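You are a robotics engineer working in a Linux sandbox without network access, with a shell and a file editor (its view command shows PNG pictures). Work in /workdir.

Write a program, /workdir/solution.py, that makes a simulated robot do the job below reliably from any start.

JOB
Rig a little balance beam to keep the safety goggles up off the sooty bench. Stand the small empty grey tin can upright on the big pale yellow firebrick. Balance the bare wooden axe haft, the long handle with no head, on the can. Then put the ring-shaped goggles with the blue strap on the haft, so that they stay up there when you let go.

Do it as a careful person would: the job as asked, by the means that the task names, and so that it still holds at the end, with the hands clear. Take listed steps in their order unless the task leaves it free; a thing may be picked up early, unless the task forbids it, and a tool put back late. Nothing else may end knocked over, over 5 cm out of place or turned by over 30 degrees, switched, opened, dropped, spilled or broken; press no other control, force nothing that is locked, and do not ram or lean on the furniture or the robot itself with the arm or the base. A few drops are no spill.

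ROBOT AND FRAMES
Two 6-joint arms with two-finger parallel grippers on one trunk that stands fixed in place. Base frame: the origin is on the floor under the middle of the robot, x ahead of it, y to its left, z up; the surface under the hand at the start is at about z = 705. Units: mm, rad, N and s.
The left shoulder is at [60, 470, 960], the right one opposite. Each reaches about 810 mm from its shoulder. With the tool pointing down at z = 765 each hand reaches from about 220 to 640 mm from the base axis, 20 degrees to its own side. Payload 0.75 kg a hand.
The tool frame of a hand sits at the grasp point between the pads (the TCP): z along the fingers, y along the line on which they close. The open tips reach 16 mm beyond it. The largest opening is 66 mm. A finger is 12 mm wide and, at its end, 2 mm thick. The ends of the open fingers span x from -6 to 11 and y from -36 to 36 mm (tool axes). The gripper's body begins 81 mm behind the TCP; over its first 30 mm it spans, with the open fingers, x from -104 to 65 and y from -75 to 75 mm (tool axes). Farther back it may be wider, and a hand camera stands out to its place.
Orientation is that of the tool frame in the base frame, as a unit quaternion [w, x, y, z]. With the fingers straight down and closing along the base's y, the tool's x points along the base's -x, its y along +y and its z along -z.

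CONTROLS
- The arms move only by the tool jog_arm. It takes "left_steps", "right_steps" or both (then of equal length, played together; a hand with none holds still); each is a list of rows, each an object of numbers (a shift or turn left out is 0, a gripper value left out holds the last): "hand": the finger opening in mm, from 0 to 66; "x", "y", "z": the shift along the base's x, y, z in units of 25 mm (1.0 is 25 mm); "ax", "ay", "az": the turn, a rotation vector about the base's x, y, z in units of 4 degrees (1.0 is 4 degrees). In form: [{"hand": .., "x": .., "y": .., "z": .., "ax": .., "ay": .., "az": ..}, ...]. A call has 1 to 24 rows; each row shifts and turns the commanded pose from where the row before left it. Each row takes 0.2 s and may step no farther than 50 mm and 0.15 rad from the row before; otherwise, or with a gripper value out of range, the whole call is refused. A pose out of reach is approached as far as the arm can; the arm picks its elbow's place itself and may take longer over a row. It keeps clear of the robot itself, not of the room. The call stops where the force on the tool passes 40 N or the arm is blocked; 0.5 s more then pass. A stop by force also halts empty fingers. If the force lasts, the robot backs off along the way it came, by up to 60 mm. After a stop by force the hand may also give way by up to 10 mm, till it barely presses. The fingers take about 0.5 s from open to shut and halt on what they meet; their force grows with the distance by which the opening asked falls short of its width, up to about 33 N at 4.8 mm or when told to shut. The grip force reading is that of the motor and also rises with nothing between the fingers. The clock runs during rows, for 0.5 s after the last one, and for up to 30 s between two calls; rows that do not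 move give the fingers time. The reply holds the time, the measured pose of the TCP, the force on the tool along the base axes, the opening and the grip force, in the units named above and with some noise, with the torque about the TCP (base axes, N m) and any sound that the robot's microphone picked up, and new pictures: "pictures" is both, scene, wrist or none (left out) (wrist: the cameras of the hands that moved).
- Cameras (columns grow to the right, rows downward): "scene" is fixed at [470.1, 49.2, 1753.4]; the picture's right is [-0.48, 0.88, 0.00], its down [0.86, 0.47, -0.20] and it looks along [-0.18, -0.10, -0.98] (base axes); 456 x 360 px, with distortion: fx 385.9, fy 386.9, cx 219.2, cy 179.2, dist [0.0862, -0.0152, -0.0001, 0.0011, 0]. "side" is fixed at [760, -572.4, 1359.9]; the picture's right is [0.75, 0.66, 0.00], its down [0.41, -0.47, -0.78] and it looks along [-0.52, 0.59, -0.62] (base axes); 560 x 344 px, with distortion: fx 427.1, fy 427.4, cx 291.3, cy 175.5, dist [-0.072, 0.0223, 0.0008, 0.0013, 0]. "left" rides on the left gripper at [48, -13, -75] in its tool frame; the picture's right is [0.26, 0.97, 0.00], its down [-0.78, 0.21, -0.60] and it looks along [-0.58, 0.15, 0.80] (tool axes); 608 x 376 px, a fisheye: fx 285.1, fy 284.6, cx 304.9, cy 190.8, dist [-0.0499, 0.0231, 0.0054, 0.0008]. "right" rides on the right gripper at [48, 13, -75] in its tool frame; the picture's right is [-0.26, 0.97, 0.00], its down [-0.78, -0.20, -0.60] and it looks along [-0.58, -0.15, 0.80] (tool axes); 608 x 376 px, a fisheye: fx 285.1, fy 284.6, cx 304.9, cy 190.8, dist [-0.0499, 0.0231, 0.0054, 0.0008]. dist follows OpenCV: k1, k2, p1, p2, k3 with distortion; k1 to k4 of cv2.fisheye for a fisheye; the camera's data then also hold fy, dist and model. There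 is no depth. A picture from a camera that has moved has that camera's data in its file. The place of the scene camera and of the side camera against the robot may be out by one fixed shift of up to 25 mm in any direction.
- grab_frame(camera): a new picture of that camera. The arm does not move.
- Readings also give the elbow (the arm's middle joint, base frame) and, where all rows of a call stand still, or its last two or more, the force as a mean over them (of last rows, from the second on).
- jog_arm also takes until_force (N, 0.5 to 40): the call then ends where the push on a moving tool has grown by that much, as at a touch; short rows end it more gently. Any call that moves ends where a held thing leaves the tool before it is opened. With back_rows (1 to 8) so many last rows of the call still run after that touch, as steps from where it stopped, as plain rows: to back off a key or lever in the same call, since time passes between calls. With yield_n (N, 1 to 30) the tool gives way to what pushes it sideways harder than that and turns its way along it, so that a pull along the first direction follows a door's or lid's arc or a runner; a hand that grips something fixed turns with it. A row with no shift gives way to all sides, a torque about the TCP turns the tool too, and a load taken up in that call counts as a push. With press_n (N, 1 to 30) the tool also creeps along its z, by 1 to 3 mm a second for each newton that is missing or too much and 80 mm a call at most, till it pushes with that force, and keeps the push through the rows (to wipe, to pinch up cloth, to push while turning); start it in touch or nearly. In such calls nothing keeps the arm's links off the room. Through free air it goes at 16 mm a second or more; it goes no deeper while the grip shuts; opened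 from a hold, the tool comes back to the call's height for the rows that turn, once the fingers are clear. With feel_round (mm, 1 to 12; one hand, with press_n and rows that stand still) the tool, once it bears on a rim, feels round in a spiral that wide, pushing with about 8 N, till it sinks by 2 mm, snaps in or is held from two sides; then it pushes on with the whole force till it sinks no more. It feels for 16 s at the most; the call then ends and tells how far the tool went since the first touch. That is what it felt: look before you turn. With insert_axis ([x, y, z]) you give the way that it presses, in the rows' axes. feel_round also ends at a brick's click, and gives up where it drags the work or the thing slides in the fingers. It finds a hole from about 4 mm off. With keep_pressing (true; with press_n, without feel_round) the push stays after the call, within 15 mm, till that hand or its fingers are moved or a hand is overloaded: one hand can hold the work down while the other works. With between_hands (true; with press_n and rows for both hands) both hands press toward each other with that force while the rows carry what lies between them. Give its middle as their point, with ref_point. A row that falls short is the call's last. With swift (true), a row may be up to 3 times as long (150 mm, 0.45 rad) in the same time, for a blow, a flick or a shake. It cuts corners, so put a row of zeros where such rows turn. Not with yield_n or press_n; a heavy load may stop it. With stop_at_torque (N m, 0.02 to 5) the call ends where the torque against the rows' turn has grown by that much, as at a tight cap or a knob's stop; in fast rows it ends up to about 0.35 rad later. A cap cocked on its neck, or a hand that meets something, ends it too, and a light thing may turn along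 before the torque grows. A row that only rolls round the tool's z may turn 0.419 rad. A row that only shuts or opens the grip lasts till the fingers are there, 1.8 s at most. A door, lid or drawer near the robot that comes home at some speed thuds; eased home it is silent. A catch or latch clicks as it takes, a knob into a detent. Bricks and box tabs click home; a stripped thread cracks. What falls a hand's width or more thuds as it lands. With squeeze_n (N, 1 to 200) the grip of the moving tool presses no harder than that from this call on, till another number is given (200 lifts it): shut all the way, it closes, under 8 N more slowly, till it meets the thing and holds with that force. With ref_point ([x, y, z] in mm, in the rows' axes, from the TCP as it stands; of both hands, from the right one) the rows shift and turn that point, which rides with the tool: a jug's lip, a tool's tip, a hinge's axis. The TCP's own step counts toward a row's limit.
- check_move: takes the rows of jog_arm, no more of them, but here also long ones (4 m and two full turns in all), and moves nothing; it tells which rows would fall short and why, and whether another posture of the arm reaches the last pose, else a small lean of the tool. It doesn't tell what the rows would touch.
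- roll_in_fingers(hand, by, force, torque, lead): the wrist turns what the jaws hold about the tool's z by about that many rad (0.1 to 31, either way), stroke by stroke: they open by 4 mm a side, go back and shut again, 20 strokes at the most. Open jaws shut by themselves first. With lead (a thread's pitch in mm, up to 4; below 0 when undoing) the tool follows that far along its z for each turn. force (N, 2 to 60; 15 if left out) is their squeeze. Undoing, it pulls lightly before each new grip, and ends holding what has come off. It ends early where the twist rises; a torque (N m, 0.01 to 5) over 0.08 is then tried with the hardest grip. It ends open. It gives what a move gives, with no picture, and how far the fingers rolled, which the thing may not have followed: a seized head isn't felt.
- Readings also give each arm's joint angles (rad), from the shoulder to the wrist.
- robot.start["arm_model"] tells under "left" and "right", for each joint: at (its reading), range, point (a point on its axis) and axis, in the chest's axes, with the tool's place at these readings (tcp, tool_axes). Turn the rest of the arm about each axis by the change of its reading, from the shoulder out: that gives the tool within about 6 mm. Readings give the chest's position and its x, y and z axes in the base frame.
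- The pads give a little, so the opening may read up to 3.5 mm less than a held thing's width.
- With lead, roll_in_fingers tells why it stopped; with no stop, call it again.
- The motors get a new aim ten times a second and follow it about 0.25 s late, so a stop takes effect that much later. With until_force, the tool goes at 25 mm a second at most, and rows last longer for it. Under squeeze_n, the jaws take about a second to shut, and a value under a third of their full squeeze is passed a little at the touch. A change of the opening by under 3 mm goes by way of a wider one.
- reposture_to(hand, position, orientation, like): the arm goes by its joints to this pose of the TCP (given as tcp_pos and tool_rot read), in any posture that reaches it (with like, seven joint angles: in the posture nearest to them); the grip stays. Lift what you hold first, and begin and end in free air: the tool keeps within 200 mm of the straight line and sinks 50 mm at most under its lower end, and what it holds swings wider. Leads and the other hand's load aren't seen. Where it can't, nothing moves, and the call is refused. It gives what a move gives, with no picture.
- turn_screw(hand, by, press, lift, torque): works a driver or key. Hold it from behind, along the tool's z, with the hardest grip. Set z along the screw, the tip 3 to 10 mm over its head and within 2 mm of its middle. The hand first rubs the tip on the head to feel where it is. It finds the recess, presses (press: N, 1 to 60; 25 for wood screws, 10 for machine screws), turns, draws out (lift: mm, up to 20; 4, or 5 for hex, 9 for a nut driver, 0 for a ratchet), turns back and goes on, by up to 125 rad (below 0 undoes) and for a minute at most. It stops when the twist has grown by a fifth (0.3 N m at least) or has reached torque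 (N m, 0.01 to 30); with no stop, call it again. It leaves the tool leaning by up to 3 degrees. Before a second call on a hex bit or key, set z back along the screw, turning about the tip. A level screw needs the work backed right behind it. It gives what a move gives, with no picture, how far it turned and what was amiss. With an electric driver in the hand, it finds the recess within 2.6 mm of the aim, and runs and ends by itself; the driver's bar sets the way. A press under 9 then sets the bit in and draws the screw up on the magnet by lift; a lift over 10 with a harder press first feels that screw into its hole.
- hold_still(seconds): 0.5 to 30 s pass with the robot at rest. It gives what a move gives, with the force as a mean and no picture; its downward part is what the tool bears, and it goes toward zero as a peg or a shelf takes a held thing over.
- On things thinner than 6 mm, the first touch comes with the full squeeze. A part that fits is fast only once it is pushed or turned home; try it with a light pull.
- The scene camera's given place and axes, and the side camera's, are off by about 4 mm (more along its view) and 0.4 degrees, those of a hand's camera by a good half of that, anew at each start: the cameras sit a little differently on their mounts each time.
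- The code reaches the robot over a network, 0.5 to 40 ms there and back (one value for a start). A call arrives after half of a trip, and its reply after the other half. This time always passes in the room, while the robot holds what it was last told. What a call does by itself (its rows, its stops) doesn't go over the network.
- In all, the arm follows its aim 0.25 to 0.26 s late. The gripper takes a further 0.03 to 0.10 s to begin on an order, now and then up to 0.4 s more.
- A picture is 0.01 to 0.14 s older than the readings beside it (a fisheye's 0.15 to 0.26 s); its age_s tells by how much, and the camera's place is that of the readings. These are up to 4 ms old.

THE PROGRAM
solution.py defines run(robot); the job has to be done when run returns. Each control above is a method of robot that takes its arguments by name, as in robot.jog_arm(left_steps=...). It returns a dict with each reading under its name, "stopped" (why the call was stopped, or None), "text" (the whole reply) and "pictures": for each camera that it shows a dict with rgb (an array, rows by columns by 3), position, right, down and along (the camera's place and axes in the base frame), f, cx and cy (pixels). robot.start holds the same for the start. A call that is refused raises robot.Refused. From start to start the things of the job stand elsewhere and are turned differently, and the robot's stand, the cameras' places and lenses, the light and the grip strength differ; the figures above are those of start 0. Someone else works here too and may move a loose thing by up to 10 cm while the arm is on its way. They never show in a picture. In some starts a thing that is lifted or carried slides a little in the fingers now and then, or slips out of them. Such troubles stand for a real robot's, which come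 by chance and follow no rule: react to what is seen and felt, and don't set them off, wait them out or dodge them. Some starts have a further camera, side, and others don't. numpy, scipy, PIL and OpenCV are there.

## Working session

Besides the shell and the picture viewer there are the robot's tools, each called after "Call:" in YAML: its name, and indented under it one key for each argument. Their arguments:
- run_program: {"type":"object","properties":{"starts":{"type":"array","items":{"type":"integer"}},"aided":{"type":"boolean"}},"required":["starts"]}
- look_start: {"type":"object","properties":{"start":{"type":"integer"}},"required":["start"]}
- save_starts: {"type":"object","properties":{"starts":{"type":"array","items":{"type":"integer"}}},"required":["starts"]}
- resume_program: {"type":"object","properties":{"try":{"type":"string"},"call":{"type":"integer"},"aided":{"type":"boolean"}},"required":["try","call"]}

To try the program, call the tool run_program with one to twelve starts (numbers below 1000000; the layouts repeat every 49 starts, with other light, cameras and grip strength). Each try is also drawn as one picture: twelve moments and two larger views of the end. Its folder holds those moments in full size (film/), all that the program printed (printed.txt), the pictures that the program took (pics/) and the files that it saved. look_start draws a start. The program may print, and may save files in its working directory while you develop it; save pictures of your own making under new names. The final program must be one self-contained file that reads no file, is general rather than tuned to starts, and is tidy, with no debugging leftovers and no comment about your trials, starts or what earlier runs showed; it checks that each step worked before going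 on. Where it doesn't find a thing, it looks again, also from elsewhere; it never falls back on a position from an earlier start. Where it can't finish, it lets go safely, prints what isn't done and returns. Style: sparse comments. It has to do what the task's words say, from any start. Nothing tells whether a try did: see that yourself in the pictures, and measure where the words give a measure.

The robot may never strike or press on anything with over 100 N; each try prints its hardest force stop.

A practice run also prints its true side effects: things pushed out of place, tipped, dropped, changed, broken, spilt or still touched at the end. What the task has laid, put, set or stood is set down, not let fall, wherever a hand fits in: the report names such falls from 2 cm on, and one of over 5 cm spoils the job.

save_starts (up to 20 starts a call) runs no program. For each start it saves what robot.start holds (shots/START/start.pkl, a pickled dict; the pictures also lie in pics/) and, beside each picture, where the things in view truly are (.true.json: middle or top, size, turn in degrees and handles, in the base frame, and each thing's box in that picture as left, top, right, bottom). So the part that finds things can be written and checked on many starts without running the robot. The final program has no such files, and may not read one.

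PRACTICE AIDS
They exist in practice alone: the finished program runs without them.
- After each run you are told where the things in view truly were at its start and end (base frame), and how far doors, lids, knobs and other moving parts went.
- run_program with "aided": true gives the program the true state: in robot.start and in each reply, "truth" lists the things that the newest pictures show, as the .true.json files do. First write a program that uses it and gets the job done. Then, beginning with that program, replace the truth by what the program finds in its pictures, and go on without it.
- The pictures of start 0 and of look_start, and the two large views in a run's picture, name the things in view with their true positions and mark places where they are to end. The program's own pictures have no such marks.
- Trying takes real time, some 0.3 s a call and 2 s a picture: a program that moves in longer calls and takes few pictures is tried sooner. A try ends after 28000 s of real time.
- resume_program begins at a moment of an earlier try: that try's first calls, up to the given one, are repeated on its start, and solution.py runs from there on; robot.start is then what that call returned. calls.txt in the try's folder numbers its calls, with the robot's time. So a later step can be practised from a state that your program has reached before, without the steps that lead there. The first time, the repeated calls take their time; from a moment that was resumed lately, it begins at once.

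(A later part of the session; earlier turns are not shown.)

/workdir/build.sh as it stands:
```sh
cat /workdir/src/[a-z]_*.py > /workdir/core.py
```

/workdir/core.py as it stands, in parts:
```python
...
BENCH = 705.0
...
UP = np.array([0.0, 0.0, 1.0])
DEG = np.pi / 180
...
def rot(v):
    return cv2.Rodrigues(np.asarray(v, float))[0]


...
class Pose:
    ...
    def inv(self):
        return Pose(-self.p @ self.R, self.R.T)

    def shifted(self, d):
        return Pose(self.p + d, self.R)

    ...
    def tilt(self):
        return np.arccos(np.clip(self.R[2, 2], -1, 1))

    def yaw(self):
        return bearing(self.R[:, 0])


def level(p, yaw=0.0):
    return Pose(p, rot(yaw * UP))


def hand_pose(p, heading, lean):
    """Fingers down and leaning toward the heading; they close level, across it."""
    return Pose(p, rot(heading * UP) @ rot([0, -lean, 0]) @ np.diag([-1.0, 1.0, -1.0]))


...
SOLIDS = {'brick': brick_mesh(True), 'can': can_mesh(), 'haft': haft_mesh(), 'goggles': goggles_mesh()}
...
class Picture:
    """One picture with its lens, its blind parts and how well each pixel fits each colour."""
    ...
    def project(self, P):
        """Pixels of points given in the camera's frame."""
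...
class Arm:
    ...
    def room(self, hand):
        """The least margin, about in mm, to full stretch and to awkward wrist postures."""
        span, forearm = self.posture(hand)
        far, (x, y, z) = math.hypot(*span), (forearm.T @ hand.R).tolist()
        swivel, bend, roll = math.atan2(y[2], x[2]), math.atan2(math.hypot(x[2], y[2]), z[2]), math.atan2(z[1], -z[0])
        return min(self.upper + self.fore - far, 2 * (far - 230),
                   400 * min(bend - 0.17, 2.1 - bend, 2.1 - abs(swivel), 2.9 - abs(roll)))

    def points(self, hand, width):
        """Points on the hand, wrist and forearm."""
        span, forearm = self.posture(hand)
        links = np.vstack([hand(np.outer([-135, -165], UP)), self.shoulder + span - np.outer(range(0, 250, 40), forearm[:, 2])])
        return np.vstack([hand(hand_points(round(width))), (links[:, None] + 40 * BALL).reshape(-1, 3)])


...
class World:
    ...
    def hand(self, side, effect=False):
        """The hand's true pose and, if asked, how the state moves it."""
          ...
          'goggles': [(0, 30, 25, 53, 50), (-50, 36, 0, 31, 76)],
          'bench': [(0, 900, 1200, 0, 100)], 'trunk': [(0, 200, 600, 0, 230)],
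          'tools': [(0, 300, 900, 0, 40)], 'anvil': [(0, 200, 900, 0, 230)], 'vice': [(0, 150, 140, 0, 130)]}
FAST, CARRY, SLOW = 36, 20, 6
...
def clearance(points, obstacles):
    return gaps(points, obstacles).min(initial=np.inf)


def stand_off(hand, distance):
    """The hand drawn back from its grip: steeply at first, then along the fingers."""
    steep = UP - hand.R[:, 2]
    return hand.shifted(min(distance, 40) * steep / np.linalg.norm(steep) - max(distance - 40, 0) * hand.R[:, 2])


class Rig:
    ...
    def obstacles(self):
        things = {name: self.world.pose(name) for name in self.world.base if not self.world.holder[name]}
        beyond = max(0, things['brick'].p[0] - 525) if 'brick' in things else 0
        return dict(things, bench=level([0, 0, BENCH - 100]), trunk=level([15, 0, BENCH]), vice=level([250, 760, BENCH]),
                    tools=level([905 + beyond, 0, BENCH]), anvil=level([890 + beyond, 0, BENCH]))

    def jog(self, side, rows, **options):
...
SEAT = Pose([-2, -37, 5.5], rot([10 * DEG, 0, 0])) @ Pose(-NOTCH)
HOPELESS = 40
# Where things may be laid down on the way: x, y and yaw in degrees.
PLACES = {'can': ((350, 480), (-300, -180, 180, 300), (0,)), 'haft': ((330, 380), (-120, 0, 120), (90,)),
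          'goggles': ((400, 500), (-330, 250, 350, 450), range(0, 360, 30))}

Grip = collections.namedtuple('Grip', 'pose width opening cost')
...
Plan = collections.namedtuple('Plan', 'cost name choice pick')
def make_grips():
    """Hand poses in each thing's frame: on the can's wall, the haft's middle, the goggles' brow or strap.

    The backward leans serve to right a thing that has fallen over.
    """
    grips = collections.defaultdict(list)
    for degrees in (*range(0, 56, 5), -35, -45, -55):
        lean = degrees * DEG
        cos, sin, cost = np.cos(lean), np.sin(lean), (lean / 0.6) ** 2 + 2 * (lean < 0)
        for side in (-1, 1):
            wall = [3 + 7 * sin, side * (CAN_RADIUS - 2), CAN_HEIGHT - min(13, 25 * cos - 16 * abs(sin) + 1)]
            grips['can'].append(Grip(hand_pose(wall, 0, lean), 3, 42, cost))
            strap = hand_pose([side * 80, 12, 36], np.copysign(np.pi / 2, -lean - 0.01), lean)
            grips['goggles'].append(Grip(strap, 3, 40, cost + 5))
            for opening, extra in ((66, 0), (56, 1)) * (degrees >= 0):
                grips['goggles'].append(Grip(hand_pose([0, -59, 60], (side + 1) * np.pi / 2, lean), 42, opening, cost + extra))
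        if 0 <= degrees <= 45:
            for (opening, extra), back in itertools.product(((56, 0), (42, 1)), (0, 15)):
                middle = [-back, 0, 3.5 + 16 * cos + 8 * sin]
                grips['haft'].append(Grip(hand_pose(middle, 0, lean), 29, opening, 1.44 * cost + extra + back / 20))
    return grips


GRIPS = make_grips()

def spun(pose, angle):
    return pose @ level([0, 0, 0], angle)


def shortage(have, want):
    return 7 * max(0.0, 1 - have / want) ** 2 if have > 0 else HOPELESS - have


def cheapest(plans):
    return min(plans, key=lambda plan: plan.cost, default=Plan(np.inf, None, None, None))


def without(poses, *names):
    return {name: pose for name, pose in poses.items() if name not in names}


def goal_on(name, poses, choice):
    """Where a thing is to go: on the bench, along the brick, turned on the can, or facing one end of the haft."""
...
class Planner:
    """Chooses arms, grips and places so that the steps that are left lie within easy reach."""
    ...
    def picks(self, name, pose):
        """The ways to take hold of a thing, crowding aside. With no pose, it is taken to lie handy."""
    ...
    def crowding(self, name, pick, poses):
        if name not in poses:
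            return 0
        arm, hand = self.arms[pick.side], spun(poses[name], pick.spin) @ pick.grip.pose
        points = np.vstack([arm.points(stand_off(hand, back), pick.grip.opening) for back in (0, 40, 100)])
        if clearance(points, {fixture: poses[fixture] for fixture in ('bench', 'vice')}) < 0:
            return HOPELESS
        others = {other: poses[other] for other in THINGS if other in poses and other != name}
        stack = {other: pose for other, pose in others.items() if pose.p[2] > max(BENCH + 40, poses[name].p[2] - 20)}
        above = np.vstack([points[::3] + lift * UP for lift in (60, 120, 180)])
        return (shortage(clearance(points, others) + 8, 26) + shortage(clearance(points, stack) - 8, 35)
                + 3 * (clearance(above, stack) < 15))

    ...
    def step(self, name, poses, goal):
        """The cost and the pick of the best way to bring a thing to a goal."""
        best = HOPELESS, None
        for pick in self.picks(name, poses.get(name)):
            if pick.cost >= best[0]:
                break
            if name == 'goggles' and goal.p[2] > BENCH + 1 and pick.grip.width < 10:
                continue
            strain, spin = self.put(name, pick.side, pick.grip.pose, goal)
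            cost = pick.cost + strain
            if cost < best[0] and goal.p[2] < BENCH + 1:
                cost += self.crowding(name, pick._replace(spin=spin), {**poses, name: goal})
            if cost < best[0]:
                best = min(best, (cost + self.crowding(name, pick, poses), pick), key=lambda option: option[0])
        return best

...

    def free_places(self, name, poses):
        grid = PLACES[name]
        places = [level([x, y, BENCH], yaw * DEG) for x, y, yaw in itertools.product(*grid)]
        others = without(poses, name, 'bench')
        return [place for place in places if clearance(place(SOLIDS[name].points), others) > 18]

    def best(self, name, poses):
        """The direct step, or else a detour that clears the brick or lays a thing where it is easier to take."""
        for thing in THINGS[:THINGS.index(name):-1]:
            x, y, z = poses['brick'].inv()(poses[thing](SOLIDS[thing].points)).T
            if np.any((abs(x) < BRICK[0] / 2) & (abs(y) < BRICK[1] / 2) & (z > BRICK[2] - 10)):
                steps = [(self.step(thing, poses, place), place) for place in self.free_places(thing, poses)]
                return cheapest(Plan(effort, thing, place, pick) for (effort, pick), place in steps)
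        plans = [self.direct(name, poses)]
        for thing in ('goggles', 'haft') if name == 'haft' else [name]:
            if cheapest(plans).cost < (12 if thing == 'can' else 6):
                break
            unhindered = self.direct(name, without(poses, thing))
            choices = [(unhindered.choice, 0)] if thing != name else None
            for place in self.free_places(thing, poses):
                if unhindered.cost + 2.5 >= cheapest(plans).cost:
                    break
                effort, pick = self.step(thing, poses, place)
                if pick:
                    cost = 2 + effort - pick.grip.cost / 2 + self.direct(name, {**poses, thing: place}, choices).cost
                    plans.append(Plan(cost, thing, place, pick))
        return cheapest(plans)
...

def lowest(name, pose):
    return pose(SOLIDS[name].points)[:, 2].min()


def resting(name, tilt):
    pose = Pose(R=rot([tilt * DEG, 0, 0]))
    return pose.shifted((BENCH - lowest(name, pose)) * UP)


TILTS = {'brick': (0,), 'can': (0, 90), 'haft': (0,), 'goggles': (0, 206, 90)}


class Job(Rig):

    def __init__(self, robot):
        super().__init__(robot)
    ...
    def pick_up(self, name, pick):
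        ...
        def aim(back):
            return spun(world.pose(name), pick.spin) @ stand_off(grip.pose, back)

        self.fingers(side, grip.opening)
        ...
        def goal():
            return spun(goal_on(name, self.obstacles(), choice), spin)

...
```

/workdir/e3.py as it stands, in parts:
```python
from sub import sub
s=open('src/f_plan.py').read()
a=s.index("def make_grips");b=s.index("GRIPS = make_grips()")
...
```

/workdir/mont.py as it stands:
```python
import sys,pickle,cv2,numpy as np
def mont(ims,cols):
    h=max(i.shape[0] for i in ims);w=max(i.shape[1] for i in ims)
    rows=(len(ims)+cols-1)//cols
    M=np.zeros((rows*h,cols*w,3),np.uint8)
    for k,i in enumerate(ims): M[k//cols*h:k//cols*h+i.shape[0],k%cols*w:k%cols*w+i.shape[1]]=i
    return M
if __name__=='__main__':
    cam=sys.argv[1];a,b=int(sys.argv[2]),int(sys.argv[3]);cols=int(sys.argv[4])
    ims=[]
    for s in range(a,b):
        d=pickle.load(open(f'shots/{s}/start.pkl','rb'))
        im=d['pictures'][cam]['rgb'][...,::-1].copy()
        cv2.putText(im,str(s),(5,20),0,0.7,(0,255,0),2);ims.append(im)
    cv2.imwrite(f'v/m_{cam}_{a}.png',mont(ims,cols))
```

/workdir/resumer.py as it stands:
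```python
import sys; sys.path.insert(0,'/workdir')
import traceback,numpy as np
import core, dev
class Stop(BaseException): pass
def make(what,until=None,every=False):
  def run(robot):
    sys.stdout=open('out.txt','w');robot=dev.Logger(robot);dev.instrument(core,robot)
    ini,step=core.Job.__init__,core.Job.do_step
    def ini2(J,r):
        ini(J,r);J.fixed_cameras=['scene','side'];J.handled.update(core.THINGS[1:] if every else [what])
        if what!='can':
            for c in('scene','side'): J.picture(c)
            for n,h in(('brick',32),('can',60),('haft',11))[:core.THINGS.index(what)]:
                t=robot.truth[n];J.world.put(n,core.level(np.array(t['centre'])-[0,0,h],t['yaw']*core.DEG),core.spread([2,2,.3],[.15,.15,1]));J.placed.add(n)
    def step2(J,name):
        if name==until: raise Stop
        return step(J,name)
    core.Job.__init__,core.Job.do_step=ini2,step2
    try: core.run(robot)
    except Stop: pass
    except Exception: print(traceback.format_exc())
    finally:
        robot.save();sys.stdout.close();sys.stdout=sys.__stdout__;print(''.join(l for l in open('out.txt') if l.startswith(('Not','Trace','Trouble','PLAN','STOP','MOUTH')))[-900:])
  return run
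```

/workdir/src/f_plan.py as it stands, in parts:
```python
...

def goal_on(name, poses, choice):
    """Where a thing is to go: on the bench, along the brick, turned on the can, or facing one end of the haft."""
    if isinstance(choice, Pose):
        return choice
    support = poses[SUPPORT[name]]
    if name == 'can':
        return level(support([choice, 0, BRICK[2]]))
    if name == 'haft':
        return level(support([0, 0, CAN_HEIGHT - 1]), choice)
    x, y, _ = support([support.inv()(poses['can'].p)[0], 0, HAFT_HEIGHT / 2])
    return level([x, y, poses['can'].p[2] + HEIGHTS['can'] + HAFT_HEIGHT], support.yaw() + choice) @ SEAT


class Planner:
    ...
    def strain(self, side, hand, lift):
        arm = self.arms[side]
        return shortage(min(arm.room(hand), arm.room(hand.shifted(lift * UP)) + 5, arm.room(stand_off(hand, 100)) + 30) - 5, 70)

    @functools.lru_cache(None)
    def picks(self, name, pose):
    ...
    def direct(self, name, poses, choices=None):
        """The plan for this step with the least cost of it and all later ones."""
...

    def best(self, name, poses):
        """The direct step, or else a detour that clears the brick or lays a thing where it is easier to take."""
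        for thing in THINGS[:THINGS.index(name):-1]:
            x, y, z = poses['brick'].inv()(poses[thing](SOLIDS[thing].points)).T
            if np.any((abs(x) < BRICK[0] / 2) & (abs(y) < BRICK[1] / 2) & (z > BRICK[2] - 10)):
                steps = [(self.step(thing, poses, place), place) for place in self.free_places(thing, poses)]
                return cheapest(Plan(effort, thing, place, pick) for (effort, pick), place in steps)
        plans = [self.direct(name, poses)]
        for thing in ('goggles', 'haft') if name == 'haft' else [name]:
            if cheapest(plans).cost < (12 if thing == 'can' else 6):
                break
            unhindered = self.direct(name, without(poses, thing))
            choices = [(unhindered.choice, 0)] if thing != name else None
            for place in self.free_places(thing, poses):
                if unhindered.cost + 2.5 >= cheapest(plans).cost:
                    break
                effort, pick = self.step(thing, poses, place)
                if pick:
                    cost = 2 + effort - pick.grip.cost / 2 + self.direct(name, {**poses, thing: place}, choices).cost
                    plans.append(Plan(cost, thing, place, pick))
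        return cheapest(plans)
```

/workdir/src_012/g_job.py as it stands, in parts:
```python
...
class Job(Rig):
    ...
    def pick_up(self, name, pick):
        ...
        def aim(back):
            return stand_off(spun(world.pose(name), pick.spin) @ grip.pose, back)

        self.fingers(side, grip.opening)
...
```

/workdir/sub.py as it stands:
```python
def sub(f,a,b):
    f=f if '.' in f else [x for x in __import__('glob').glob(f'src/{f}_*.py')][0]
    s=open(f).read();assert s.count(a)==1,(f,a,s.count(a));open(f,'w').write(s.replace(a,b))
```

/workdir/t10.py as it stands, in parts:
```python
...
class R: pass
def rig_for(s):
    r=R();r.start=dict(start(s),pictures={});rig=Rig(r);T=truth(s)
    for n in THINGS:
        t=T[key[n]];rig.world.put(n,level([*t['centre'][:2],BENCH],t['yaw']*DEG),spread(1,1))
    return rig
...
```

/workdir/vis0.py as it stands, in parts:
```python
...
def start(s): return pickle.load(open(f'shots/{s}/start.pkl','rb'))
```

```bash
cd /workdir && grep -l -E "^DROP.*t(171|153)$" runs/*/out.txt; python - <<'EOF'
from sub import sub
# resting() moves to the planning section
sub('g','''def lowest(name, pose):
    return pose(SOLIDS[name].points)[:, 2].min()


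def resting(name, tilt):
    pose = Pose(R=rot([tilt * DEG, 0, 0]))
    return pose.shifted((BENCH - lowest(name, pose)) * UP)


TILTS = {'brick': (0,), 'can': (0, 90), 'haft': (0,), 'goggles': (0, 206, 90)}


''','')
sub('f','''HOPELESS = 40
''','''HOPELESS = 40
# How things may come to rest, in degrees about their x axis; the goggles also on their lenses or upside down.
TILTS = {'brick': (0,), 'can': (0, 90), 'haft': (0,), 'goggles': (0, 90, 206)}
''')
sub('f','''def shortage(have, want):''','''def lowest(name, pose):
    return pose(SOLIDS[name].points)[:, 2].min()


def resting(name, tilt):
    pose = Pose(R=rot([tilt * DEG, 0, 0]))
    return pose.shifted((BENCH - lowest(name, pose)) * UP)


@functools.lru_cache(None)
def places(name, tilt):
    return [level([x, y, 0], yaw * DEG) @ resting(name, tilt) for x, y, yaw in itertools.product(*PLACES[name])]


def shortage(have, want):''')
sub('f','''    return grips


GRIPS''','''    for degrees, side, roll in itertools.product((152, 160, 180, 206, 232), (-1, 1), (-1, 1)):
        strap = hand_pose([side * 80, 12, 31], -roll * np.pi / 2, roll * degrees * DEG)
        grips['goggles'].append(Grip(strap, 3, 40, 5))
    return grips


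GRIPS''')
sub('f','''        best = HOPELESS, None
        for pick in self.picks(name, poses.get(name)):
            if pick.cost >= best[0]:
                break
            if name == 'goggles' and goal.p[2] > BENCH + 1 and pick.grip.width < 10:
                continue
''','''        best, aside = (HOPELESS, None), lowest(name, goal) < BENCH + 1
        for pick in self.picks(name, poses.get(name)):
            if pick.cost >= best[0]:
                break
            if name == 'goggles' and not aside and pick.grip.width < 10:
                continue
''')
sub('f','''            if cost < best[0] and goal.p[2] < BENCH + 1:
''','''            if cost < best[0] and aside:
''')
sub('f','''    def free_places(self, name, poses):
        grid = PLACES[name]
        places = [level([x, y, BENCH], yaw * DEG) for x, y, yaw in itertools.product(*grid)]
        others = without(poses, name, 'bench')
        return [place for place in places if clearance(place(SOLIDS[name].points), others) > 18]
''','''    def free_places(self, name, poses, tilt=0):
        others = without(poses, name, 'bench')
        return [place for place in places(name, tilt) if clearance(place(SOLIDS[name].points), others) > 18]

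    def lay_down(self, name, poses, goals):
        steps = [(self.step(name, poses, goal), goal) for goal in goals]
        return [Plan(effort, name, goal, pick) for (effort, pick), goal in steps if pick]

    def turn_over(self, poses, now, then):
        """Tip fallen goggles a quarter turn toward upright, or first lay them handier for that."""
        goals = self.free_places('goggles', poses, then)
        plans = self.lay_down('goggles', poses, goals)
        for plan in sorted(self.lay_down('goggles', poses, self.free_places('goggles', poses, now)), key=lambda plan: plan.cost):
            if plan.cost + 7 < cheapest(plans).cost:
                near = [goal for goal in goals if np.allclose(goal.p[:2], plan.choice.p[:2])]
                after = cheapest(self.lay_down('goggles', {**poses, 'goggles': plan.choice}, near))
                plans.append(plan._replace(cost=plan.cost + after.cost))
        return cheapest(plans)
''')
sub('f','''                steps = [(self.step(thing, poses, place), place) for place in self.free_places(thing, poses)]
                return cheapest(Plan(effort, thing, place, pick) for (effort, pick), place in steps)
''','''                return cheapest(self.lay_down(thing, poses, self.free_places(thing, poses)))
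        if name == 'goggles' and poses[name].tilt() > 125 * DEG:
            return self.turn_over(poses, 206, 106)
''')
sub('g','''            return spun(world.pose(name), pick.spin) @ stand_off(grip.pose, back)
''','''            return stand_off(spun(world.pose(name), pick.spin) @ grip.pose, back)
''')
EOF
sh build.sh; cat > t35.py <<'EOF'
import sys,time
from core import *
from t10 import rig_for
rng=np.random.default_rng(int(sys.argv[1]));tilt0=int(sys.argv[3])
for it in range(int(sys.argv[2])):
    s=int(rng.integers(49));rig=rig_for(s);poses=rig.obstacles()
    for n in ('can','haft'):
        while True:
            pl=Planner(rig.arms).best(n,poses);poses[pl.name]=goal_on(pl.name,poses,pl.choice)
            if not isinstance(pl.choice,Pose): break
    while True:
        g=level([rng.uniform(320,580),rng.uniform(0,480),0],rng.uniform(0,6.3))@resting('goggles',tilt0)
        if clearance(g(SOLIDS['goggles'].points),{k:poses[k] for k in('brick','can','vice')})>3: break
    poses['goggles']=g;d=lambda g:f'{g.p[:2].astype(int)}y{np.degrees(g.yaw()):.0f}t{np.degrees(g.tilt()):.0f}';o=f'{s:2d} {d(g)}';t0=time.time()
    for _ in range(7):
        P=Planner(rig.arms);pl=P.best('goggles',poses);k=pl.pick
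        if not k: o+=' NO WAY';break
        g=goal_on('goggles',poses,pl.choice);A=rig.arms[k.side];a,b=poses['goggles']@k.grip.pose,g@k.grip.pose;ln=lambda h:np.degrees(np.arccos(-h.R[2,2]))
        o+=f' |{k.side[0]} c{pl.cost:.0f} l{ln(a):.0f}/{ln(b):.0f} rm{A.room(a):.0f}/{A.room(b):.0f} {d(g) if g is pl.choice else "DONE"}'
        if g is not pl.choice: break
        poses['goggles']=g if abs(g.tilt()-106*DEG)>.01 else level([*g.p[:2],0],g.yaw())@resting('goggles',90)
    print(o,f'{time.time()-t0:.0f}s',flush=True)
EOF
export OMP_NUM_THREADS=1 OPENBLAS_NUM_THREADS=1
(timeout 500 python t35.py 1 14 206 > v/o1.txt 2>&1 & timeout 500 python t35.py 2 20 90 > v/o2.txt 2>&1; wait); cat v/o1.txt; echo; cat v/o2.txt
```

```text
runs/025_start37/out.txt
runs/025_start38/out.txt
23 [401 203]y-61t154 |l c5 l54/46 rm113/171 [400 250]y0t106 |r c7 l70/20 rm38/83 [ 500 -330]y120t0 |r c1 l20/22 rm69/65 DONE 11s
25 [426 263]y10t154 |l c12 l26/26 rm161/115 [400 350]y30t154 |l c5 l0/100 rm189/82 [400 350]y0t106 |l c16 l80/10 rm101/152 [500 450]y120t0 |l c0 l15/18 rm138/71 DONE 15s
42 [398 217]y48t154 |l c5 l26/74 rm84/139 [400 250]y0t106 NO WAY 8s
36 [574 461]y-98t154 |l c5 l26/74 rm59/109 [400 250]y0t106 |l c7 l50/40 rm120/158 [400 250]y90t0 |l c2 l45/46 rm196/67 DONE 9s
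14 [521 294]y-29t154 |l c5 l54/46 rm129/105 [400 250]y0t106 |l c7 l50/40 rm120/158 [400 250]y90t0 |l c2 l45/46 rm196/72 DONE 13s
26 [330 253]y166t154 |l c5 l0/100 rm66/87 [400 450]y0t106 |l c5 l80/10 rm187/84 [500 450]y-120t0 |l c1 l20/22 rm155/69 DONE 14s
18 [486 409]y-146t154 |l c5 l54/46 rm168/105 [400 250]y0t106 |l c8 l50/40 rm120/158 [400 250]y90t0 |l c3 l55/56 rm164/63 DONE 12s
 3 [387 403]y-176t154 |l c5 l54/46 rm121/134 [400 250]y-90t106 |l c10 l80/10 rm91/92 [400 350]y150t0 |l c1 l5/11 rm153/51 DONE 19s
33 [497 377]y69t154 |l c5 l0/100 rm141/80 [400 250]y0t106 |l c7 l50/40 rm120/158 [400 250]y90t0 |l c2 l45/46 rm196/75 DONE 10s
25 [542 413]y-44t154 |l c5 l26/74 rm109/102 [400 350]y0t106 |l c16 l80/10 rm101/152 [500 450]y120t0 |l c0 l15/18 rm138/71 DONE 14s
15 [391   3]y-127t154 |r c5 l26/74 rm95/98 [ 400 -330]y180t106 |r c12 l55/35 rm58/107 [ 400 -330]y90t0 |r c6 l45/46 rm203/25 DONE 7s
23 [507 401]y102t154 |l c5 l26/74 rm88/139 [400 250]y0t106 |r c7 l70/20 rm38/83 [ 500 -330]y120t0 |r c1 l20/22 rm69/65 DONE 12s
23 [486 386]y-12t154 |l c5 l46/54 rm98/96 [400 250]y0t106 |r c7 l70/20 rm38/83 [ 500 -330]y120t0 |r c1 l20/22 rm69/65 DONE 11s
10 [359 231]y-37t154 |l c5 l26/74 rm143/110 [400 250]y0t106 |l c6 l40/50 rm142/115 [400 350]y120t0 |l c0 l20/22 rm124/79 DONE 16s

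41 [397 390]y33t90 |l c10 l50/40 rm137/158 [400 250]y90t0 |l c4 l55/56 rm165/40 DONE 6s
12 [476 349]y68t90 NO WAY 0s
43 [391 315]y-157t90 |l c5 l75/15 rm190/70 [500 450]y-120t0 |l c1 l30/31 rm175/74 DONE 13s
 2 [359 207]y-118t90 |l c6 l40/50 rm63/91 [500 450]y60t0 |l c0 l10/14 rm97/112 DONE 6s
46 [484 464]y-113t90 NO WAY 5s
20 [452 427]y-80t90 |l c7 l40/50 rm111/76 [400 350]y30t0 |l c2 l45/46 rm101/68 DONE 9s
47 [560 226]y-110t90 |l c9 l45/45 rm39/116 [400 350]y30t0 |l c2 l45/46 rm101/72 DONE 8s
15 [347  50]y73t90 NO WAY 1s
22 [496 407]y-127t90 |l c6 l50/40 rm181/81 [400 350]y-150t0 |l c1 l25/27 rm65/61 DONE 13s
43 [425 247]y-146t90 |l c7 l55/35 rm80/100 [400 350]y-120t0 |l c1 l30/31 rm136/74 DONE 10s
23 [433 428]y-138t90 |l c9 l55/35 rm127/131 [400 250]y90t0 |l c3 l55/56 rm165/68 DONE 16s
42 [535 239]y-110t90 |l c17 l35/55 rm25/149 [400 350]y0t0 |l c1 l10/14 rm121/63 DONE 5s
31 [330 336]y165t90 |l c5 l80/10 rm172/115 [400 450]y120t0 |l c1 l20/22 rm166/66 DONE 18s
16 [553 400]y139t90 |l c9 l35/55 rm65/65 [500 250]y120t0 |l c2 l45/46 rm166/70 DONE 4s
33 [473 367]y147t90 |l c7 l65/25 rm119/120 [400 250]y120t0 |l c2 l45/46 rm94/75 DONE 10s
47 [371  82]y65t90 NO WAY 1s
38 [349   9]y-59t90 |l c6 l80/10 rm77/101 [400 250]y60t0 |l c2 l45/46 rm124/73 DONE 13s
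29 [345 216]y176t90 |l c7 l80/10 rm203/102 [400 250]y60t0 |l c2 l45/46 rm124/63 DONE 15s
30 [451 449]y-89t90 NO WAY 5s
30 [469 296]y-177t90 |l c7 l80/10 rm107/101 [400 250]y60t0 |l c3 l55/56 rm114/61 DONE 13s
```

```bash
cd /workdir && python - <<'EOF'
from sub import sub
import re
s=open('src/f_plan.py').read()
a=s.index('    def free_places(');b=s.index('    def best(')
s=s[:a]+'''    def lay_down(self, name, poses, goals):
        """The ways to lay a thing down at those of the goals that are free, the cheapest first."""
        steps = [(self.step(name, poses, goal), goal) for goal in goals if is_free(name, goal, poses)]
        return sorted((Plan(effort, name, goal, pick) for (effort, pick), goal in steps if pick), key=lambda plan: plan.cost)

    def turn_over(self, poses, tilts, spot=None):
        """The best way to lay fallen goggles down at each of these tilts in turn, all on one spot."""
        if not tilts:
            return Plan(min(self.direct('goggles', poses).cost, 6), None, None, None)
        goals, plans = [goal for goal in places('goggles', tilts[0]) if not spot or np.allclose(goal.p[:2], spot.p[:2])], []
        for plan in self.lay_down('goggles', poses, goals):
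            if plan.cost + 6 * len(tilts) - 3 < cheapest(plans).cost:
                rest = self.turn_over({**poses, 'goggles': plan.choice}, tilts[1:], plan.choice)
                plans.append(plan._replace(cost=plan.cost + rest.cost))
        return cheapest(plans)

'''+s[b:]
open('src/f_plan.py','w').write(s)
sub('f','''                return cheapest(self.lay_down(thing, poses, self.free_places(thing, poses)))
        if name == 'goggles' and poses[name].tilt() > 125 * DEG:
            return self.turn_over(poses, 206, 106)
''','''                return cheapest(self.lay_down(thing, poses, places(thing)))
        if name == 'goggles' and poses[name].tilt() > 55 * DEG:
            tilts = TILTS[name][::-1][int(poses[name].tilt() < 125 * DEG):]
            at_once = self.turn_over(poses, tilts[1:])
            return at_once if at_once.cost < 9 * len(tilts) else cheapest([at_once, self.turn_over(poses, tilts)])
''')
sub('f','''            for place in self.free_places(thing, poses):
''','''            for place in (place for place in places(thing) if is_free(thing, place, poses)):
''')
sub('f','def places(name, tilt):','def places(name, tilt=0):')
sub('f','''def goal_on(''','''def is_free(name, place, poses):
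    return clearance(place(SOLIDS[name].points), without(poses, name, 'bench')) > 18


def goal_on(''')
sub('f','''        arm = self.arms[side]
        return shortage(min(arm.room(hand), arm.room(hand.shifted(lift * UP)) + 5, arm.room(stand_off(hand, 100)) + 30) - 5, 70)
''','''        arm = self.arms[side]
        room = min(arm.room(hand), arm.room(hand.shifted(lift * UP)) + 5, arm.room(stand_off(hand, 100)) + 30)
        return shortage(room - 5, 70) + 14 * max(0, hand.R[2, 2] + 0.45)
''')
sub('f','(152, 160, 180, 206, 232)','(152, 160, 180, 206, 232)')
EOF
sh build.sh; export OMP_NUM_THREADS=1 OPENBLAS_NUM_THREADS=1
(timeout 560 python t35.py 1 14 206 > v/o1.txt 2>&1 & timeout 560 python t35.py 2 20 90 > v/o2.txt 2>&1; wait); cat v/o1.txt; echo; cat v/o2.txt
```

```text
23 [401 203]y-61t154 |l c13 l54/62 rm113/235 [400 250]y150t90 |l c8 l60/30 rm82/115 [400 250]y90t0 |l c3 l55/56 rm165/68 DONE 6s
25 [426 263]y10t154 |l c21 l26/26 rm161/78 [500 450]y0t154 |l c14 l54/62 rm44/118 [400 350]y-30t90 |l c8 l65/25 rm185/87 [400 450]y0t0 |l c2 l0/10 rm177/54 DONE 42s
42 [398 217]y48t154 |l c18 l26/90 rm84/90 [400 350]y0t90 |l c7 l50/40 rm83/141 [400 250]y30t0 |l c1 l0/10 rm148/61 DONE 10s
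36 [574 461]y-98t154 |l c20 l26/90 rm59/113 [400 250]y120t90 |l c8 l55/35 rm128/172 [400 250]y0t0 |l c2 l50/51 rm105/71 DONE 3s
14 [521 294]y-29t154 |l c13 l54/62 rm129/98 [400 250]y0t90 |l c8 l50/40 rm120/158 [400 250]y90t0 |l c2 l45/46 rm196/72 DONE 5s
26 [330 253]y166t154 |l c19 l46/70 rm48/140 [400 450]y0t90 |l c8 l60/30 rm244/68 [400 350]y90t0 |l c2 l45/46 rm197/120 DONE 9s
18 [486 409]y-146t154 |l c14 l54/62 rm168/89 [400 250]y150t90 |l c9 l60/30 rm82/114 [400 250]y90t0 |l c3 l55/56 rm164/63 DONE 7s
 3 [387 403]y-176t154 |l c12 l54/62 rm121/149 [400 450]y180t90 |l c7 l60/30 rm141/106 [400 350]y-150t0 |l c1 l5/11 rm119/51 DONE 25s
33 [497 377]y69t154 |l c20 l26/90 rm56/90 [400 250]y0t90 |l c8 l50/40 rm120/158 [400 250]y90t0 |l c2 l45/46 rm196/75 DONE 5s
25 [542 413]y-44t154 |l c15 l46/70 rm97/240 [400 350]y-30t90 |l c8 l65/25 rm185/87 [400 450]y0t0 |l c2 l0/10 rm177/54 DONE 18s
15 [391   3]y-127t154 |l c14 l54/62 rm56/235 [400 250]y150t90 |l c9 l60/30 rm82/115 [400 250]y90t0 |l c3 l55/56 rm165/59 DONE 20s
23 [507 401]y102t154 |l c20 l26/90 rm88/90 [400 350]y0t90 |l c8 l60/30 rm182/115 [400 250]y90t0 |l c3 l55/56 rm165/68 DONE 4s
23 [486 386]y-12t154 |l c13 l54/62 rm73/89 [400 250]y150t90 |l c8 l60/30 rm82/115 [400 250]y90t0 |l c3 l55/56 rm165/68 DONE 7s
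10 [359 231]y-37t154 |l c13 l46/70 rm243/97 [400 450]y150t90 |l c7 l55/35 rm82/94 [400 250]y0t0 |l c1 l35/36 rm123/73 DONE 9s

41 [397 390]y33t90 |l c11 l50/40 rm137/158 [400 250]y90t0 |l c4 l55/56 rm165/40 DONE 6s
12 [476 349]y68t90 NO WAY 0s
43 [391 315]y-157t90 |l c9 l60/30 rm214/132 [400 450]y-150t0 |l c3 l10/14 rm61/40 DONE 6s
 2 [359 207]y-118t90 |l c9 l40/50 rm63/171 [400 350]y0t0 |l c2 l35/36 rm80/147 DONE 5s
46 [484 464]y-113t90 |l c18 l35/35 rm107/104 [400 250]y150t90 |l c8 l60/30 rm225/183 [400 350]y0t0 |l c2 l35/36 rm80/54 DONE 10s
20 [452 427]y-80t90 |l c9 l40/50 rm111/173 [400 250]y0t0 |l c2 l50/51 rm105/67 DONE 4s
47 [560 226]y-110t90 |l c11 l45/45 rm39/174 [400 250]y0t0 |l c2 l50/51 rm105/73 DONE 4s
15 [347  50]y73t90 |l c14 l62/62 rm130/89 [400 250]y150t90 |l c9 l60/30 rm82/115 [400 250]y90t0 |l c3 l55/56 rm165/59 DONE 11s
22 [496 407]y-127t90 |l c8 l50/40 rm181/151 [400 450]y180t0 |l c2 l10/14 rm72/44 DONE 7s
43 [425 247]y-146t90 |l c9 l55/35 rm80/122 [400 450]y-150t0 |l c3 l10/14 rm61/40 DONE 6s
23 [433 428]y-138t90 |l c11 l55/35 rm127/131 [400 250]y90t0 |l c3 l55/56 rm165/68 DONE 9s
42 [535 239]y-110t90 |l c19 l35/55 rm25/149 [400 350]y0t0 |l c1 l10/14 rm121/63 DONE 9s
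31 [330 336]y165t90 |l c7 l60/30 rm196/106 [400 350]y-150t0 |l c1 l20/22 rm67/66 DONE 5s
16 [553 400]y139t90 |l c11 l35/55 rm65/168 [400 250]y0t0 |l c3 l50/51 rm106/61 DONE 3s
33 [473 367]y147t90 |l c8 l60/30 rm127/170 [400 250]y0t0 |l c3 l50/51 rm105/57 DONE 3s
47 [371  82]y65t90 |l c13 l62/62 rm71/98 [400 250]y0t90 |l c8 l50/40 rm120/158 [400 250]y90t0 |l c2 l45/46 rm196/72 DONE 8s
38 [349   9]y-59t90 |l c8 l60/30 rm99/110 [400 250]y0t0 |l c2 l50/51 rm105/64 DONE 5s
29 [345 216]y176t90 |l c8 l60/30 rm218/115 [400 250]y90t0 |l c2 l45/46 rm195/63 DONE 5s
30 [451 449]y-89t90 NO WAY 9s
30 [469 296]y-177t90 |l c9 l60/30 rm121/114 [400 250]y90t0 |l c3 l55/56 rm164/61 DONE 3s
```

```bash
cd /workdir && python - <<'EOF'
from sub import sub
sub('f','14 * max(0, hand.R[2, 2] + 0.45)','50 * max(0, hand.R[2, 2] + 0.45)')
sub('f','''    for degrees, side, roll in itertools.product((152, 160, 180, 206, 232), (-1, 1), (-1, 1)):
        strap = hand_pose([side * 80, 12, 31], -roll * np.pi / 2, roll * degrees * DEG)
''','''    for degrees, side, roll in itertools.product((65, 152, 160, 180, 206, 232), (-1, 1), (-1, 1)):
        strap = hand_pose([side * 80, 12, 36 if degrees < 90 else 31], -roll * np.pi / 2, roll * degrees * DEG)
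''')
sub('t35.py',"rm{A.room(a):.0f}/{A.room(b):.0f}","rm{A.room(a):.0f}/{A.room(b):.0f} f{'/'.join('%.0f'%min(99,clearance(A.points(h,40),{n:poses[n] for n in ('trunk','anvil','tools')})) for h in (a,b))}")
EOF
sh build.sh; export OMP_NUM_THREADS=1 OPENBLAS_NUM_THREADS=1
(timeout 570 python t35.py 1 20 206 > v/o1.txt 2>&1 & timeout 570 python t35.py 2 20 90 > v/o2.txt 2>&1; wait); cat v/o1.txt | sed 's/ rm[0-9/]*//g'; echo; cat v/o2.txt | sed 's/ rm[0-9/]*//g'
```

```text
23 [401 203]y-61t154 |l c13 l54/62 f5/-8 [400 250]y150t90 |l c8 l60/30 f25/24 [400 250]y90t0 |l c3 l55/56 f81/99 DONE 6s
25 [426 263]y10t154 |l c21 l26/26 f47/-18 [500 450]y0t154 |l c14 l54/62 f-20/53 [400 350]y-30t90 |l c9 l60/30 f-112/30 [400 450]y0t0 |l c2 l0/10 f99/99 DONE 43s
42 [398 217]y48t154 |l c17 l26/26 f39/63 [400 350]y0t154 |l c12 l54/62 f50/78 [400 350]y0t90 |l c7 l25/65 f99/50 [400 350]y0t0 |l c1 l10/14 f99/99 DONE 58s
36 [574 461]y-98t154 |l c20 l0/0 f42/92 [400 250]y0t154 |l c15 l54/62 f24/30 [400 250]y0t90 |l c8 l50/40 f30/-5 [400 250]y90t0 |l c2 l45/46 f99/99 DONE 8s
14 [521 294]y-29t154 |l c13 l54/62 f75/30 [400 250]y0t90 |l c8 l50/40 f30/-5 [400 250]y90t0 |l c2 l45/46 f89/99 DONE 5s
26 [330 253]y166t154 |l c19 l54/62 f99/90 [400 350]y-60t90 |l c7 l60/30 f-2/2 [400 350]y150t0 |l c1 l15/18 f99/99 DONE 8s
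18 [486 409]y-146t154 |l c14 l54/62 f23/76 [400 250]y150t90 |l c9 l60/30 f26/24 [400 250]y90t0 |l c3 l55/56 f83/99 DONE 6s
 3 [387 403]y-176t154 |l c12 l54/62 f68/78 [400 450]y180t90 |l c7 l60/30 f81/57 [400 350]y-150t0 |l c1 l5/11 f76/99 DONE 19s
33 [497 377]y69t154 |l c20 l0/0 f83/30 [400 250]y0t154 |l c15 l54/62 f24/30 [400 250]y0t90 |l c8 l50/40 f30/-5 [400 250]y90t0 |l c2 l45/46 f99/99 DONE 8s
25 [542 413]y-44t154 |l c18 l54/62 f91/61 [400 350]y-30t90 |l c9 l60/30 f-112/30 [400 450]y0t0 |l c2 l0/10 f99/99 DONE 12s
15 [391   3]y-127t154 |l c14 l54/62 f-115/-8 [400 250]y150t90 |l c9 l60/30 f59/24 [400 250]y90t0 |l c3 l55/56 f99/99 DONE 14s
23 [507 401]y102t154 |l c20 l26/26 f7/63 [400 250]y0t154 |l c15 l54/62 f24/75 [400 250]y150t90 |l c8 l60/30 f25/24 [400 250]y90t0 |l c3 l55/56 f81/99 DONE 10s
23 [486 386]y-12t154 |l c13 l54/62 f81/75 [400 250]y150t90 |l c8 l60/30 f25/24 [400 250]y90t0 |l c3 l55/56 f81/99 DONE 5s
10 [359 231]y-37t154 |l c17 l54/62 f-115/-44 [400 250]y90t90 |l c8 l25/65 f91/50 [400 250]y0t0 |l c1 l35/36 f29/97 DONE 4s
39 [558 396]y-40t154 |l c14 l54/62 f-20/78 [400 450]y0t90 |l c6 l60/30 f81/99 [400 350]y30t0 |l c0 l0/10 f99/99 DONE 11s
20 [375 399]y23t154 |l c13 l54/62 f69/93 [400 250]y0t90 |l c8 l50/40 f30/-5 [400 250]y90t0 |l c2 l45/46 f99/99 DONE 3s
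37 [362 180]y114t154 |l c13 l54/62 f89/78 [400 250]y0t90 |l c8 l50/40 f30/-5 [400 250]y90t0 |l c1 l40/41 f93/99 DONE 5s
40 [321 125]y152t154 |l c15 l54/62 f99/76 [400 250]y150t90 |l c9 l60/30 f46/24 [400 250]y90t0 |l c3 l55/56 f99/99 DONE 5s
29 [484 182]y-98t154 |l c20 l0/0 f61/30 [400 250]y0t154 |l c15 l54/62 f24/30 [400 250]y0t90 |l c8 l50/40 f30/-5 [400 250]y90t0 |l c2 l45/46 f89/99 DONE 9s
 5 [490 206]y-47t154 |l c13 l54/62 f32/30 [400 250]y0t90 |l c8 l50/40 f30/-5 [400 250]y90t0 |l c1 l40/41 f93/99 DONE 4s

41 [397 390]y33t90 |l c11 l50/40 f94/-5 [400 250]y90t0 |l c4 l55/56 f99/99 DONE 7s
12 [476 349]y68t90 |l c12 l25/65 f85/67 [500 350]y120t0 |l c3 l55/56 f56/99 DONE 1s
43 [391 315]y-157t90 |l c9 l60/30 f99/57 [400 450]y-150t0 |l c3 l10/14 f68/99 DONE 5s
 2 [359 207]y-118t90 |l c8 l25/65 f-108/50 [400 350]y0t0 |l c2 l35/36 f30/70 DONE 5s
46 [484 464]y-113t90 |l c12 l25/25 f99/30 [400 350]y0t90 |l c7 l60/30 f30/72 [400 350]y120t0 |l c1 l35/36 f99/99 DONE 11s
20 [452 427]y-80t90 |l c9 l25/65 f72/71 [400 250]y0t0 |l c2 l50/51 f-42/99 DONE 4s
47 [560 226]y-110t90 |l c9 l25/65 f99/64 [400 250]y0t0 |l c2 l50/51 f-42/99 DONE 4s
15 [347  50]y73t90 |l c14 l62/62 f-103/76 [400 250]y150t90 |l c9 l60/30 f59/24 [400 250]y90t0 |l c3 l55/56 f99/99 DONE 14s
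22 [496 407]y-127t90 |l c8 l50/40 f77/62 [400 450]y180t0 |l c2 l10/14 f99/99 DONE 6s
43 [425 247]y-146t90 |l c9 l55/35 f99/51 [400 450]y-150t0 |l c3 l10/14 f68/99 DONE 4s
23 [433 428]y-138t90 |l c9 l25/65 f99/45 [500 250]y120t0 |l c3 l55/56 f30/99 DONE 7s
42 [535 239]y-110t90 |l c10 l25/65 f99/50 [400 350]y0t0 |l c1 l10/14 f99/99 DONE 5s
31 [330 336]y165t90 |l c7 l60/30 f99/57 [400 350]y-150t0 |l c1 l20/22 f55/99 DONE 4s
16 [553 400]y139t90 |l c9 l25/65 f58/50 [400 250]y0t0 |l c3 l50/51 f-42/99 DONE 2s
33 [473 367]y147t90 |l c8 l60/30 f99/90 [400 250]y0t0 |l c3 l50/51 f-42/99 DONE 3s
47 [371  82]y65t90 |l c13 l62/62 f-89/30 [400 250]y0t90 |l c8 l50/40 f30/-5 [400 250]y90t0 |l c2 l45/46 f99/99 DONE 7s
38 [349   9]y-59t90 |l c8 l60/30 f-114/30 [400 250]y0t0 |l c2 l50/51 f-42/99 DONE 4s
29 [345 216]y176t90 |l c8 l60/30 f99/24 [400 250]y90t0 |l c2 l45/46 f89/99 DONE 3s
30 [451 449]y-89t90 |l c18 l25/65 f60/50 [400 250]y0t0 |l c5 l0/0 f99/99 [400 250]y60t0 |l c3 l55/56 f60/99 DONE 8s
30 [469 296]y-177t90 |l c9 l60/30 f34/25 [400 250]y90t0 |l c3 l55/56 f81/99 DONE 3s
```

```bash
cd /workdir && cat > t36.py <<'EOF'
from core import *
from vis0 import start
from mont import mont
ims=[]
for n in (0,):
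  st=start(n)
  for cam in ('scene','side'):
    p=Picture(cam,st['pictures'][cam]);im=cv2.resize(np.uint8(np.clip(p.rgb[...,::-1]*1.6,0,255)),None,fx=2,fy=2)
    for z,c in ((935,(0,0,255)),(860,(0,255,0)),(790,(255,128,0))):
        ring=np.vstack([np.linspace(a,b,20) for a,b in zip([(-185,-600,z),(215,-600,z),(215,600,z),(-185,600,z)],[(215,-600,z),(215,600,z),(-185,600,z),(-185,-600,z)])])
        cv2.polylines(im,[np.int32(p.project(p.given.inv()(ring))*2)],True,c,1)
    ims.append(cv2.copyMakeBorder(im,0,720-im.shape[0],0,0,0))
cv2.imwrite('v/a.png',np.hstack(ims))
print(st['arm_model']['left']['point'])
EOF
python t36.py
```

```text
[[60.0, 470.0, -48.1], [60.0, 470.0, 0.0], [60.0, 470.0, 0.0], [141.9, 320.2, 253.8], [237.3, 145.7, 275.3], [285.0, 58.5, 286.0], [284.1, 59.8, 181.3]]
```

View /workdir/v/a.png

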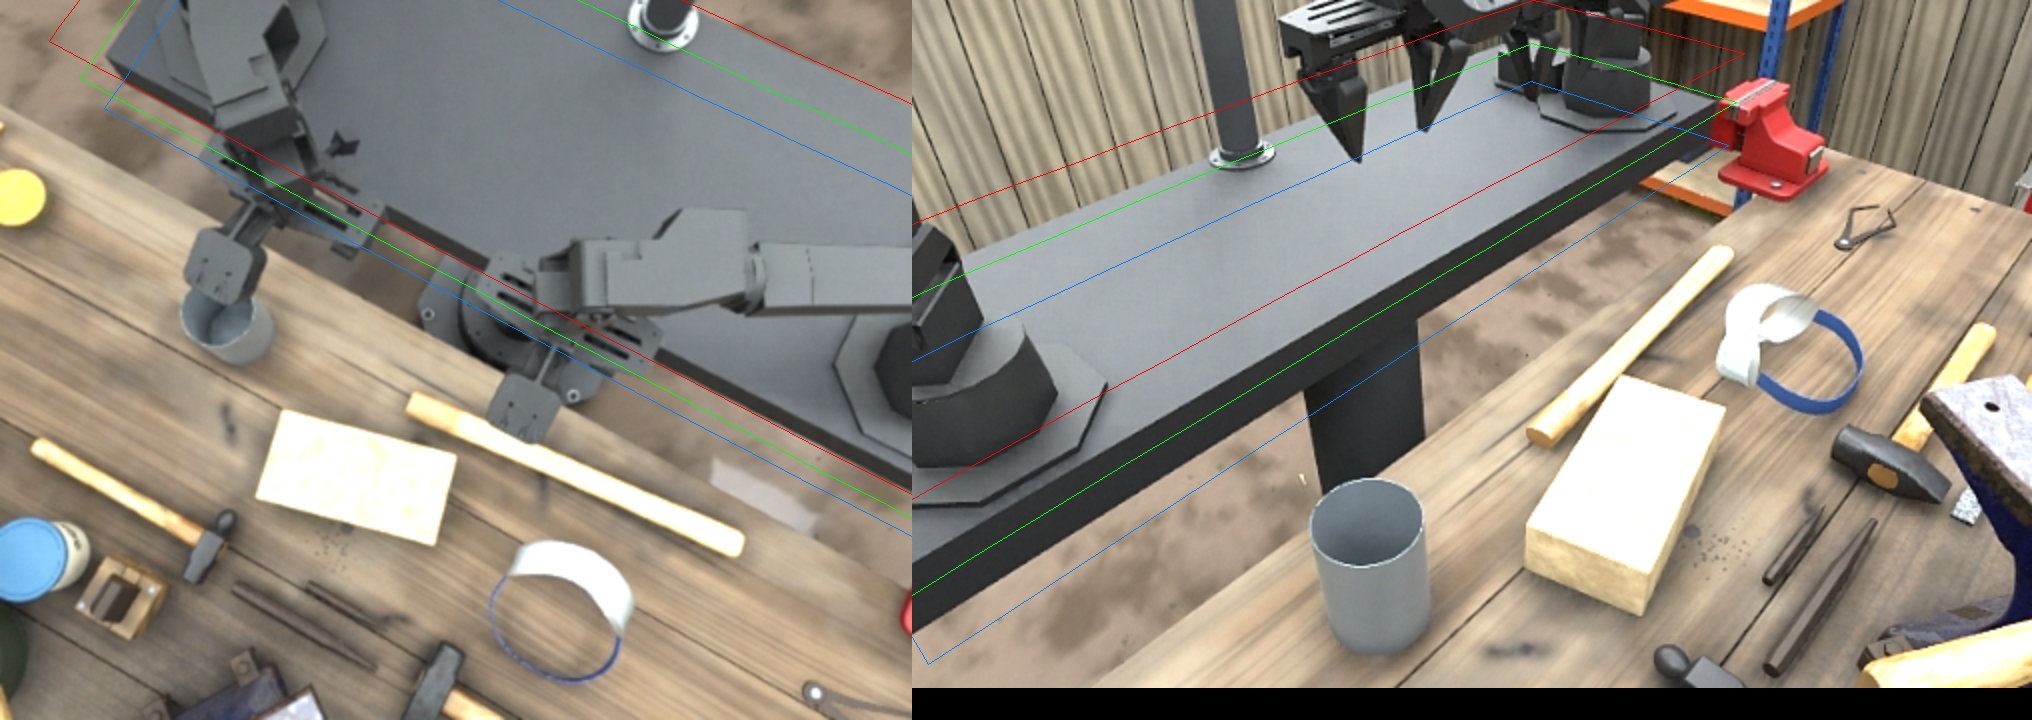

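```bash
cd /workdir && cat > t37.py <<'EOF'
from core import *
from vis0 import start
from scipy.optimize import least_squares
st=start(0);P={c:Picture(c,st['pictures'][c]) for c in('scene','side')}
obs={'scene':[(108,60),(385,208),(660,347),(912,470)],'side':[(0,563),(400,327),(803,100)]}
def f(v):
    r=[]
    for c,pts in obs.items():
        L=P[c].project(P[c].given.inv()(np.c_[np.full(4000,v[0]),np.linspace(-700,700,4000),np.full(4000,v[1])]))*2
        for p in pts:
            i=np.argmin(np.hypot(*(L-p).T));d=L[min(i+5,3999)]-L[i-5];r.append((d[0]*(p[1]-L[i,1])-d[1]*(p[0]-L[i,0]))/np.hypot(*d))
    return r
s=least_squares(f,[190,870],diff_step=1e-3);print(s.x,np.round(s.fun,1))
EOF
python t37.py
```

```text
[167.44725045 844.88372286] [ 3.5  3.5 -0.5 -5.8  0.8 -1.5  0.7]
```

```bash
cd /workdir && python - <<'EOF'
from sub import sub
sub('e',"""          'bench': [(0, 900, 1200, 0, 100)], 'trunk': [(0, 200, 600, 0, 230)],
""","""          'bench': [(0, 900, 1200, 0, 100)], 'trunk': [(0, 200, 600, 0, 230)], 'deck': [(0, 185, 600, 0, 85)],
""")
sub('e',"""        return dict(things, bench=level([0, 0, BENCH - 100]), trunk=level([15, 0, BENCH]), vice=level([250, 760, BENCH]),
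                    tools=level([905 + beyond, 0, BENCH]), anvil=level([890 + beyond, 0, BENCH]))
""","""        return dict(things, bench=level([0, 0, BENCH - 100]), trunk=level([15, 0, BENCH]), deck=level([0, 0, 790]),
                    vice=level([250, 760, BENCH]), tools=level([905 + beyond, 0, BENCH]), anvil=level([890 + beyond, 0, BENCH]))
""")
sub('f',"for fixture in ('bench', 'vice')","for fixture in ('bench', 'vice', 'deck')")
sub('t35.py',"('trunk','anvil','tools')","('deck','anvil','tools')")
EOF
sh build.sh; export OMP_NUM_THREADS=1 OPENBLAS_NUM_THREADS=1
mkdir -p old; cp safe_035.py old/core.py; cp t10.py vis0.py old/; ln -sfn ../shots old/shots
(python t10.py 0 49 > v/p_new.txt 2>&1 & (cd old; python t10.py 0 49 > ../v/p_old.txt 2>&1); wait); diff <(sed 's/ [0-9]*s$//' v/p_old.txt) <(sed 's/ [0-9]*s$//' v/p_new.txt); wc -l v/p_new.txt;  awk '{s+=$NF} END{print s}' v/p_old.txt; awk '{s+=$NF} END{print s}' v/p_new.txt
```

```text
49 v/p_new.txt
295
306
```

```bash
cd /workdir && cat > solution.py <<'EOF'
import sys; sys.path.insert(0,'/workdir')
import resumer
run=resumer.make('goggles')
EOF
grep -n -A1 -E "^DROP.*t(171|153)$" runs/025_start3[78]/out.txt | cut -c1-150; tail -3 runs/025_start37/calls.txt; tail -3 runs/025_start38/calls.txt
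```

```text
runs/025_start37/out.txt:186:DROP 169 goggles [ 394  229 1015] c[464 -43 829]t0 h[461 -44 899]t5 g[636 410 736]t171
runs/025_start37/out.txt-187-170 l n46 to [484  -4 989] miss [  65.1 -251.1  199.8] [ -9.8  -3.5 -78.6] F[ 11 -10 -10] w44.8 play[ 3 19  5  3  4  5]
--
runs/025_start38/out.txt:143:DROP 130 goggles [ 548   77 1004] c[516 -13 829]t0 h[515 -15 899]t5 g[331 258 723]t153
runs/025_start38/out.txt-144-131 l n36 to [539  22 988] miss [ -11.7 -291.4  199. ] [-6.2  7.4 24.8] F[ 14  -3 -13] w44.4 play[ 6 21  8  5  4  6]
168 239.2 s grab_frame
169 239.2 s grab_frame
170 240.6 s jog_arm
129 167.0 s grab_frame
130 167.0 s grab_frame
131 168.3 s jog_arm
```

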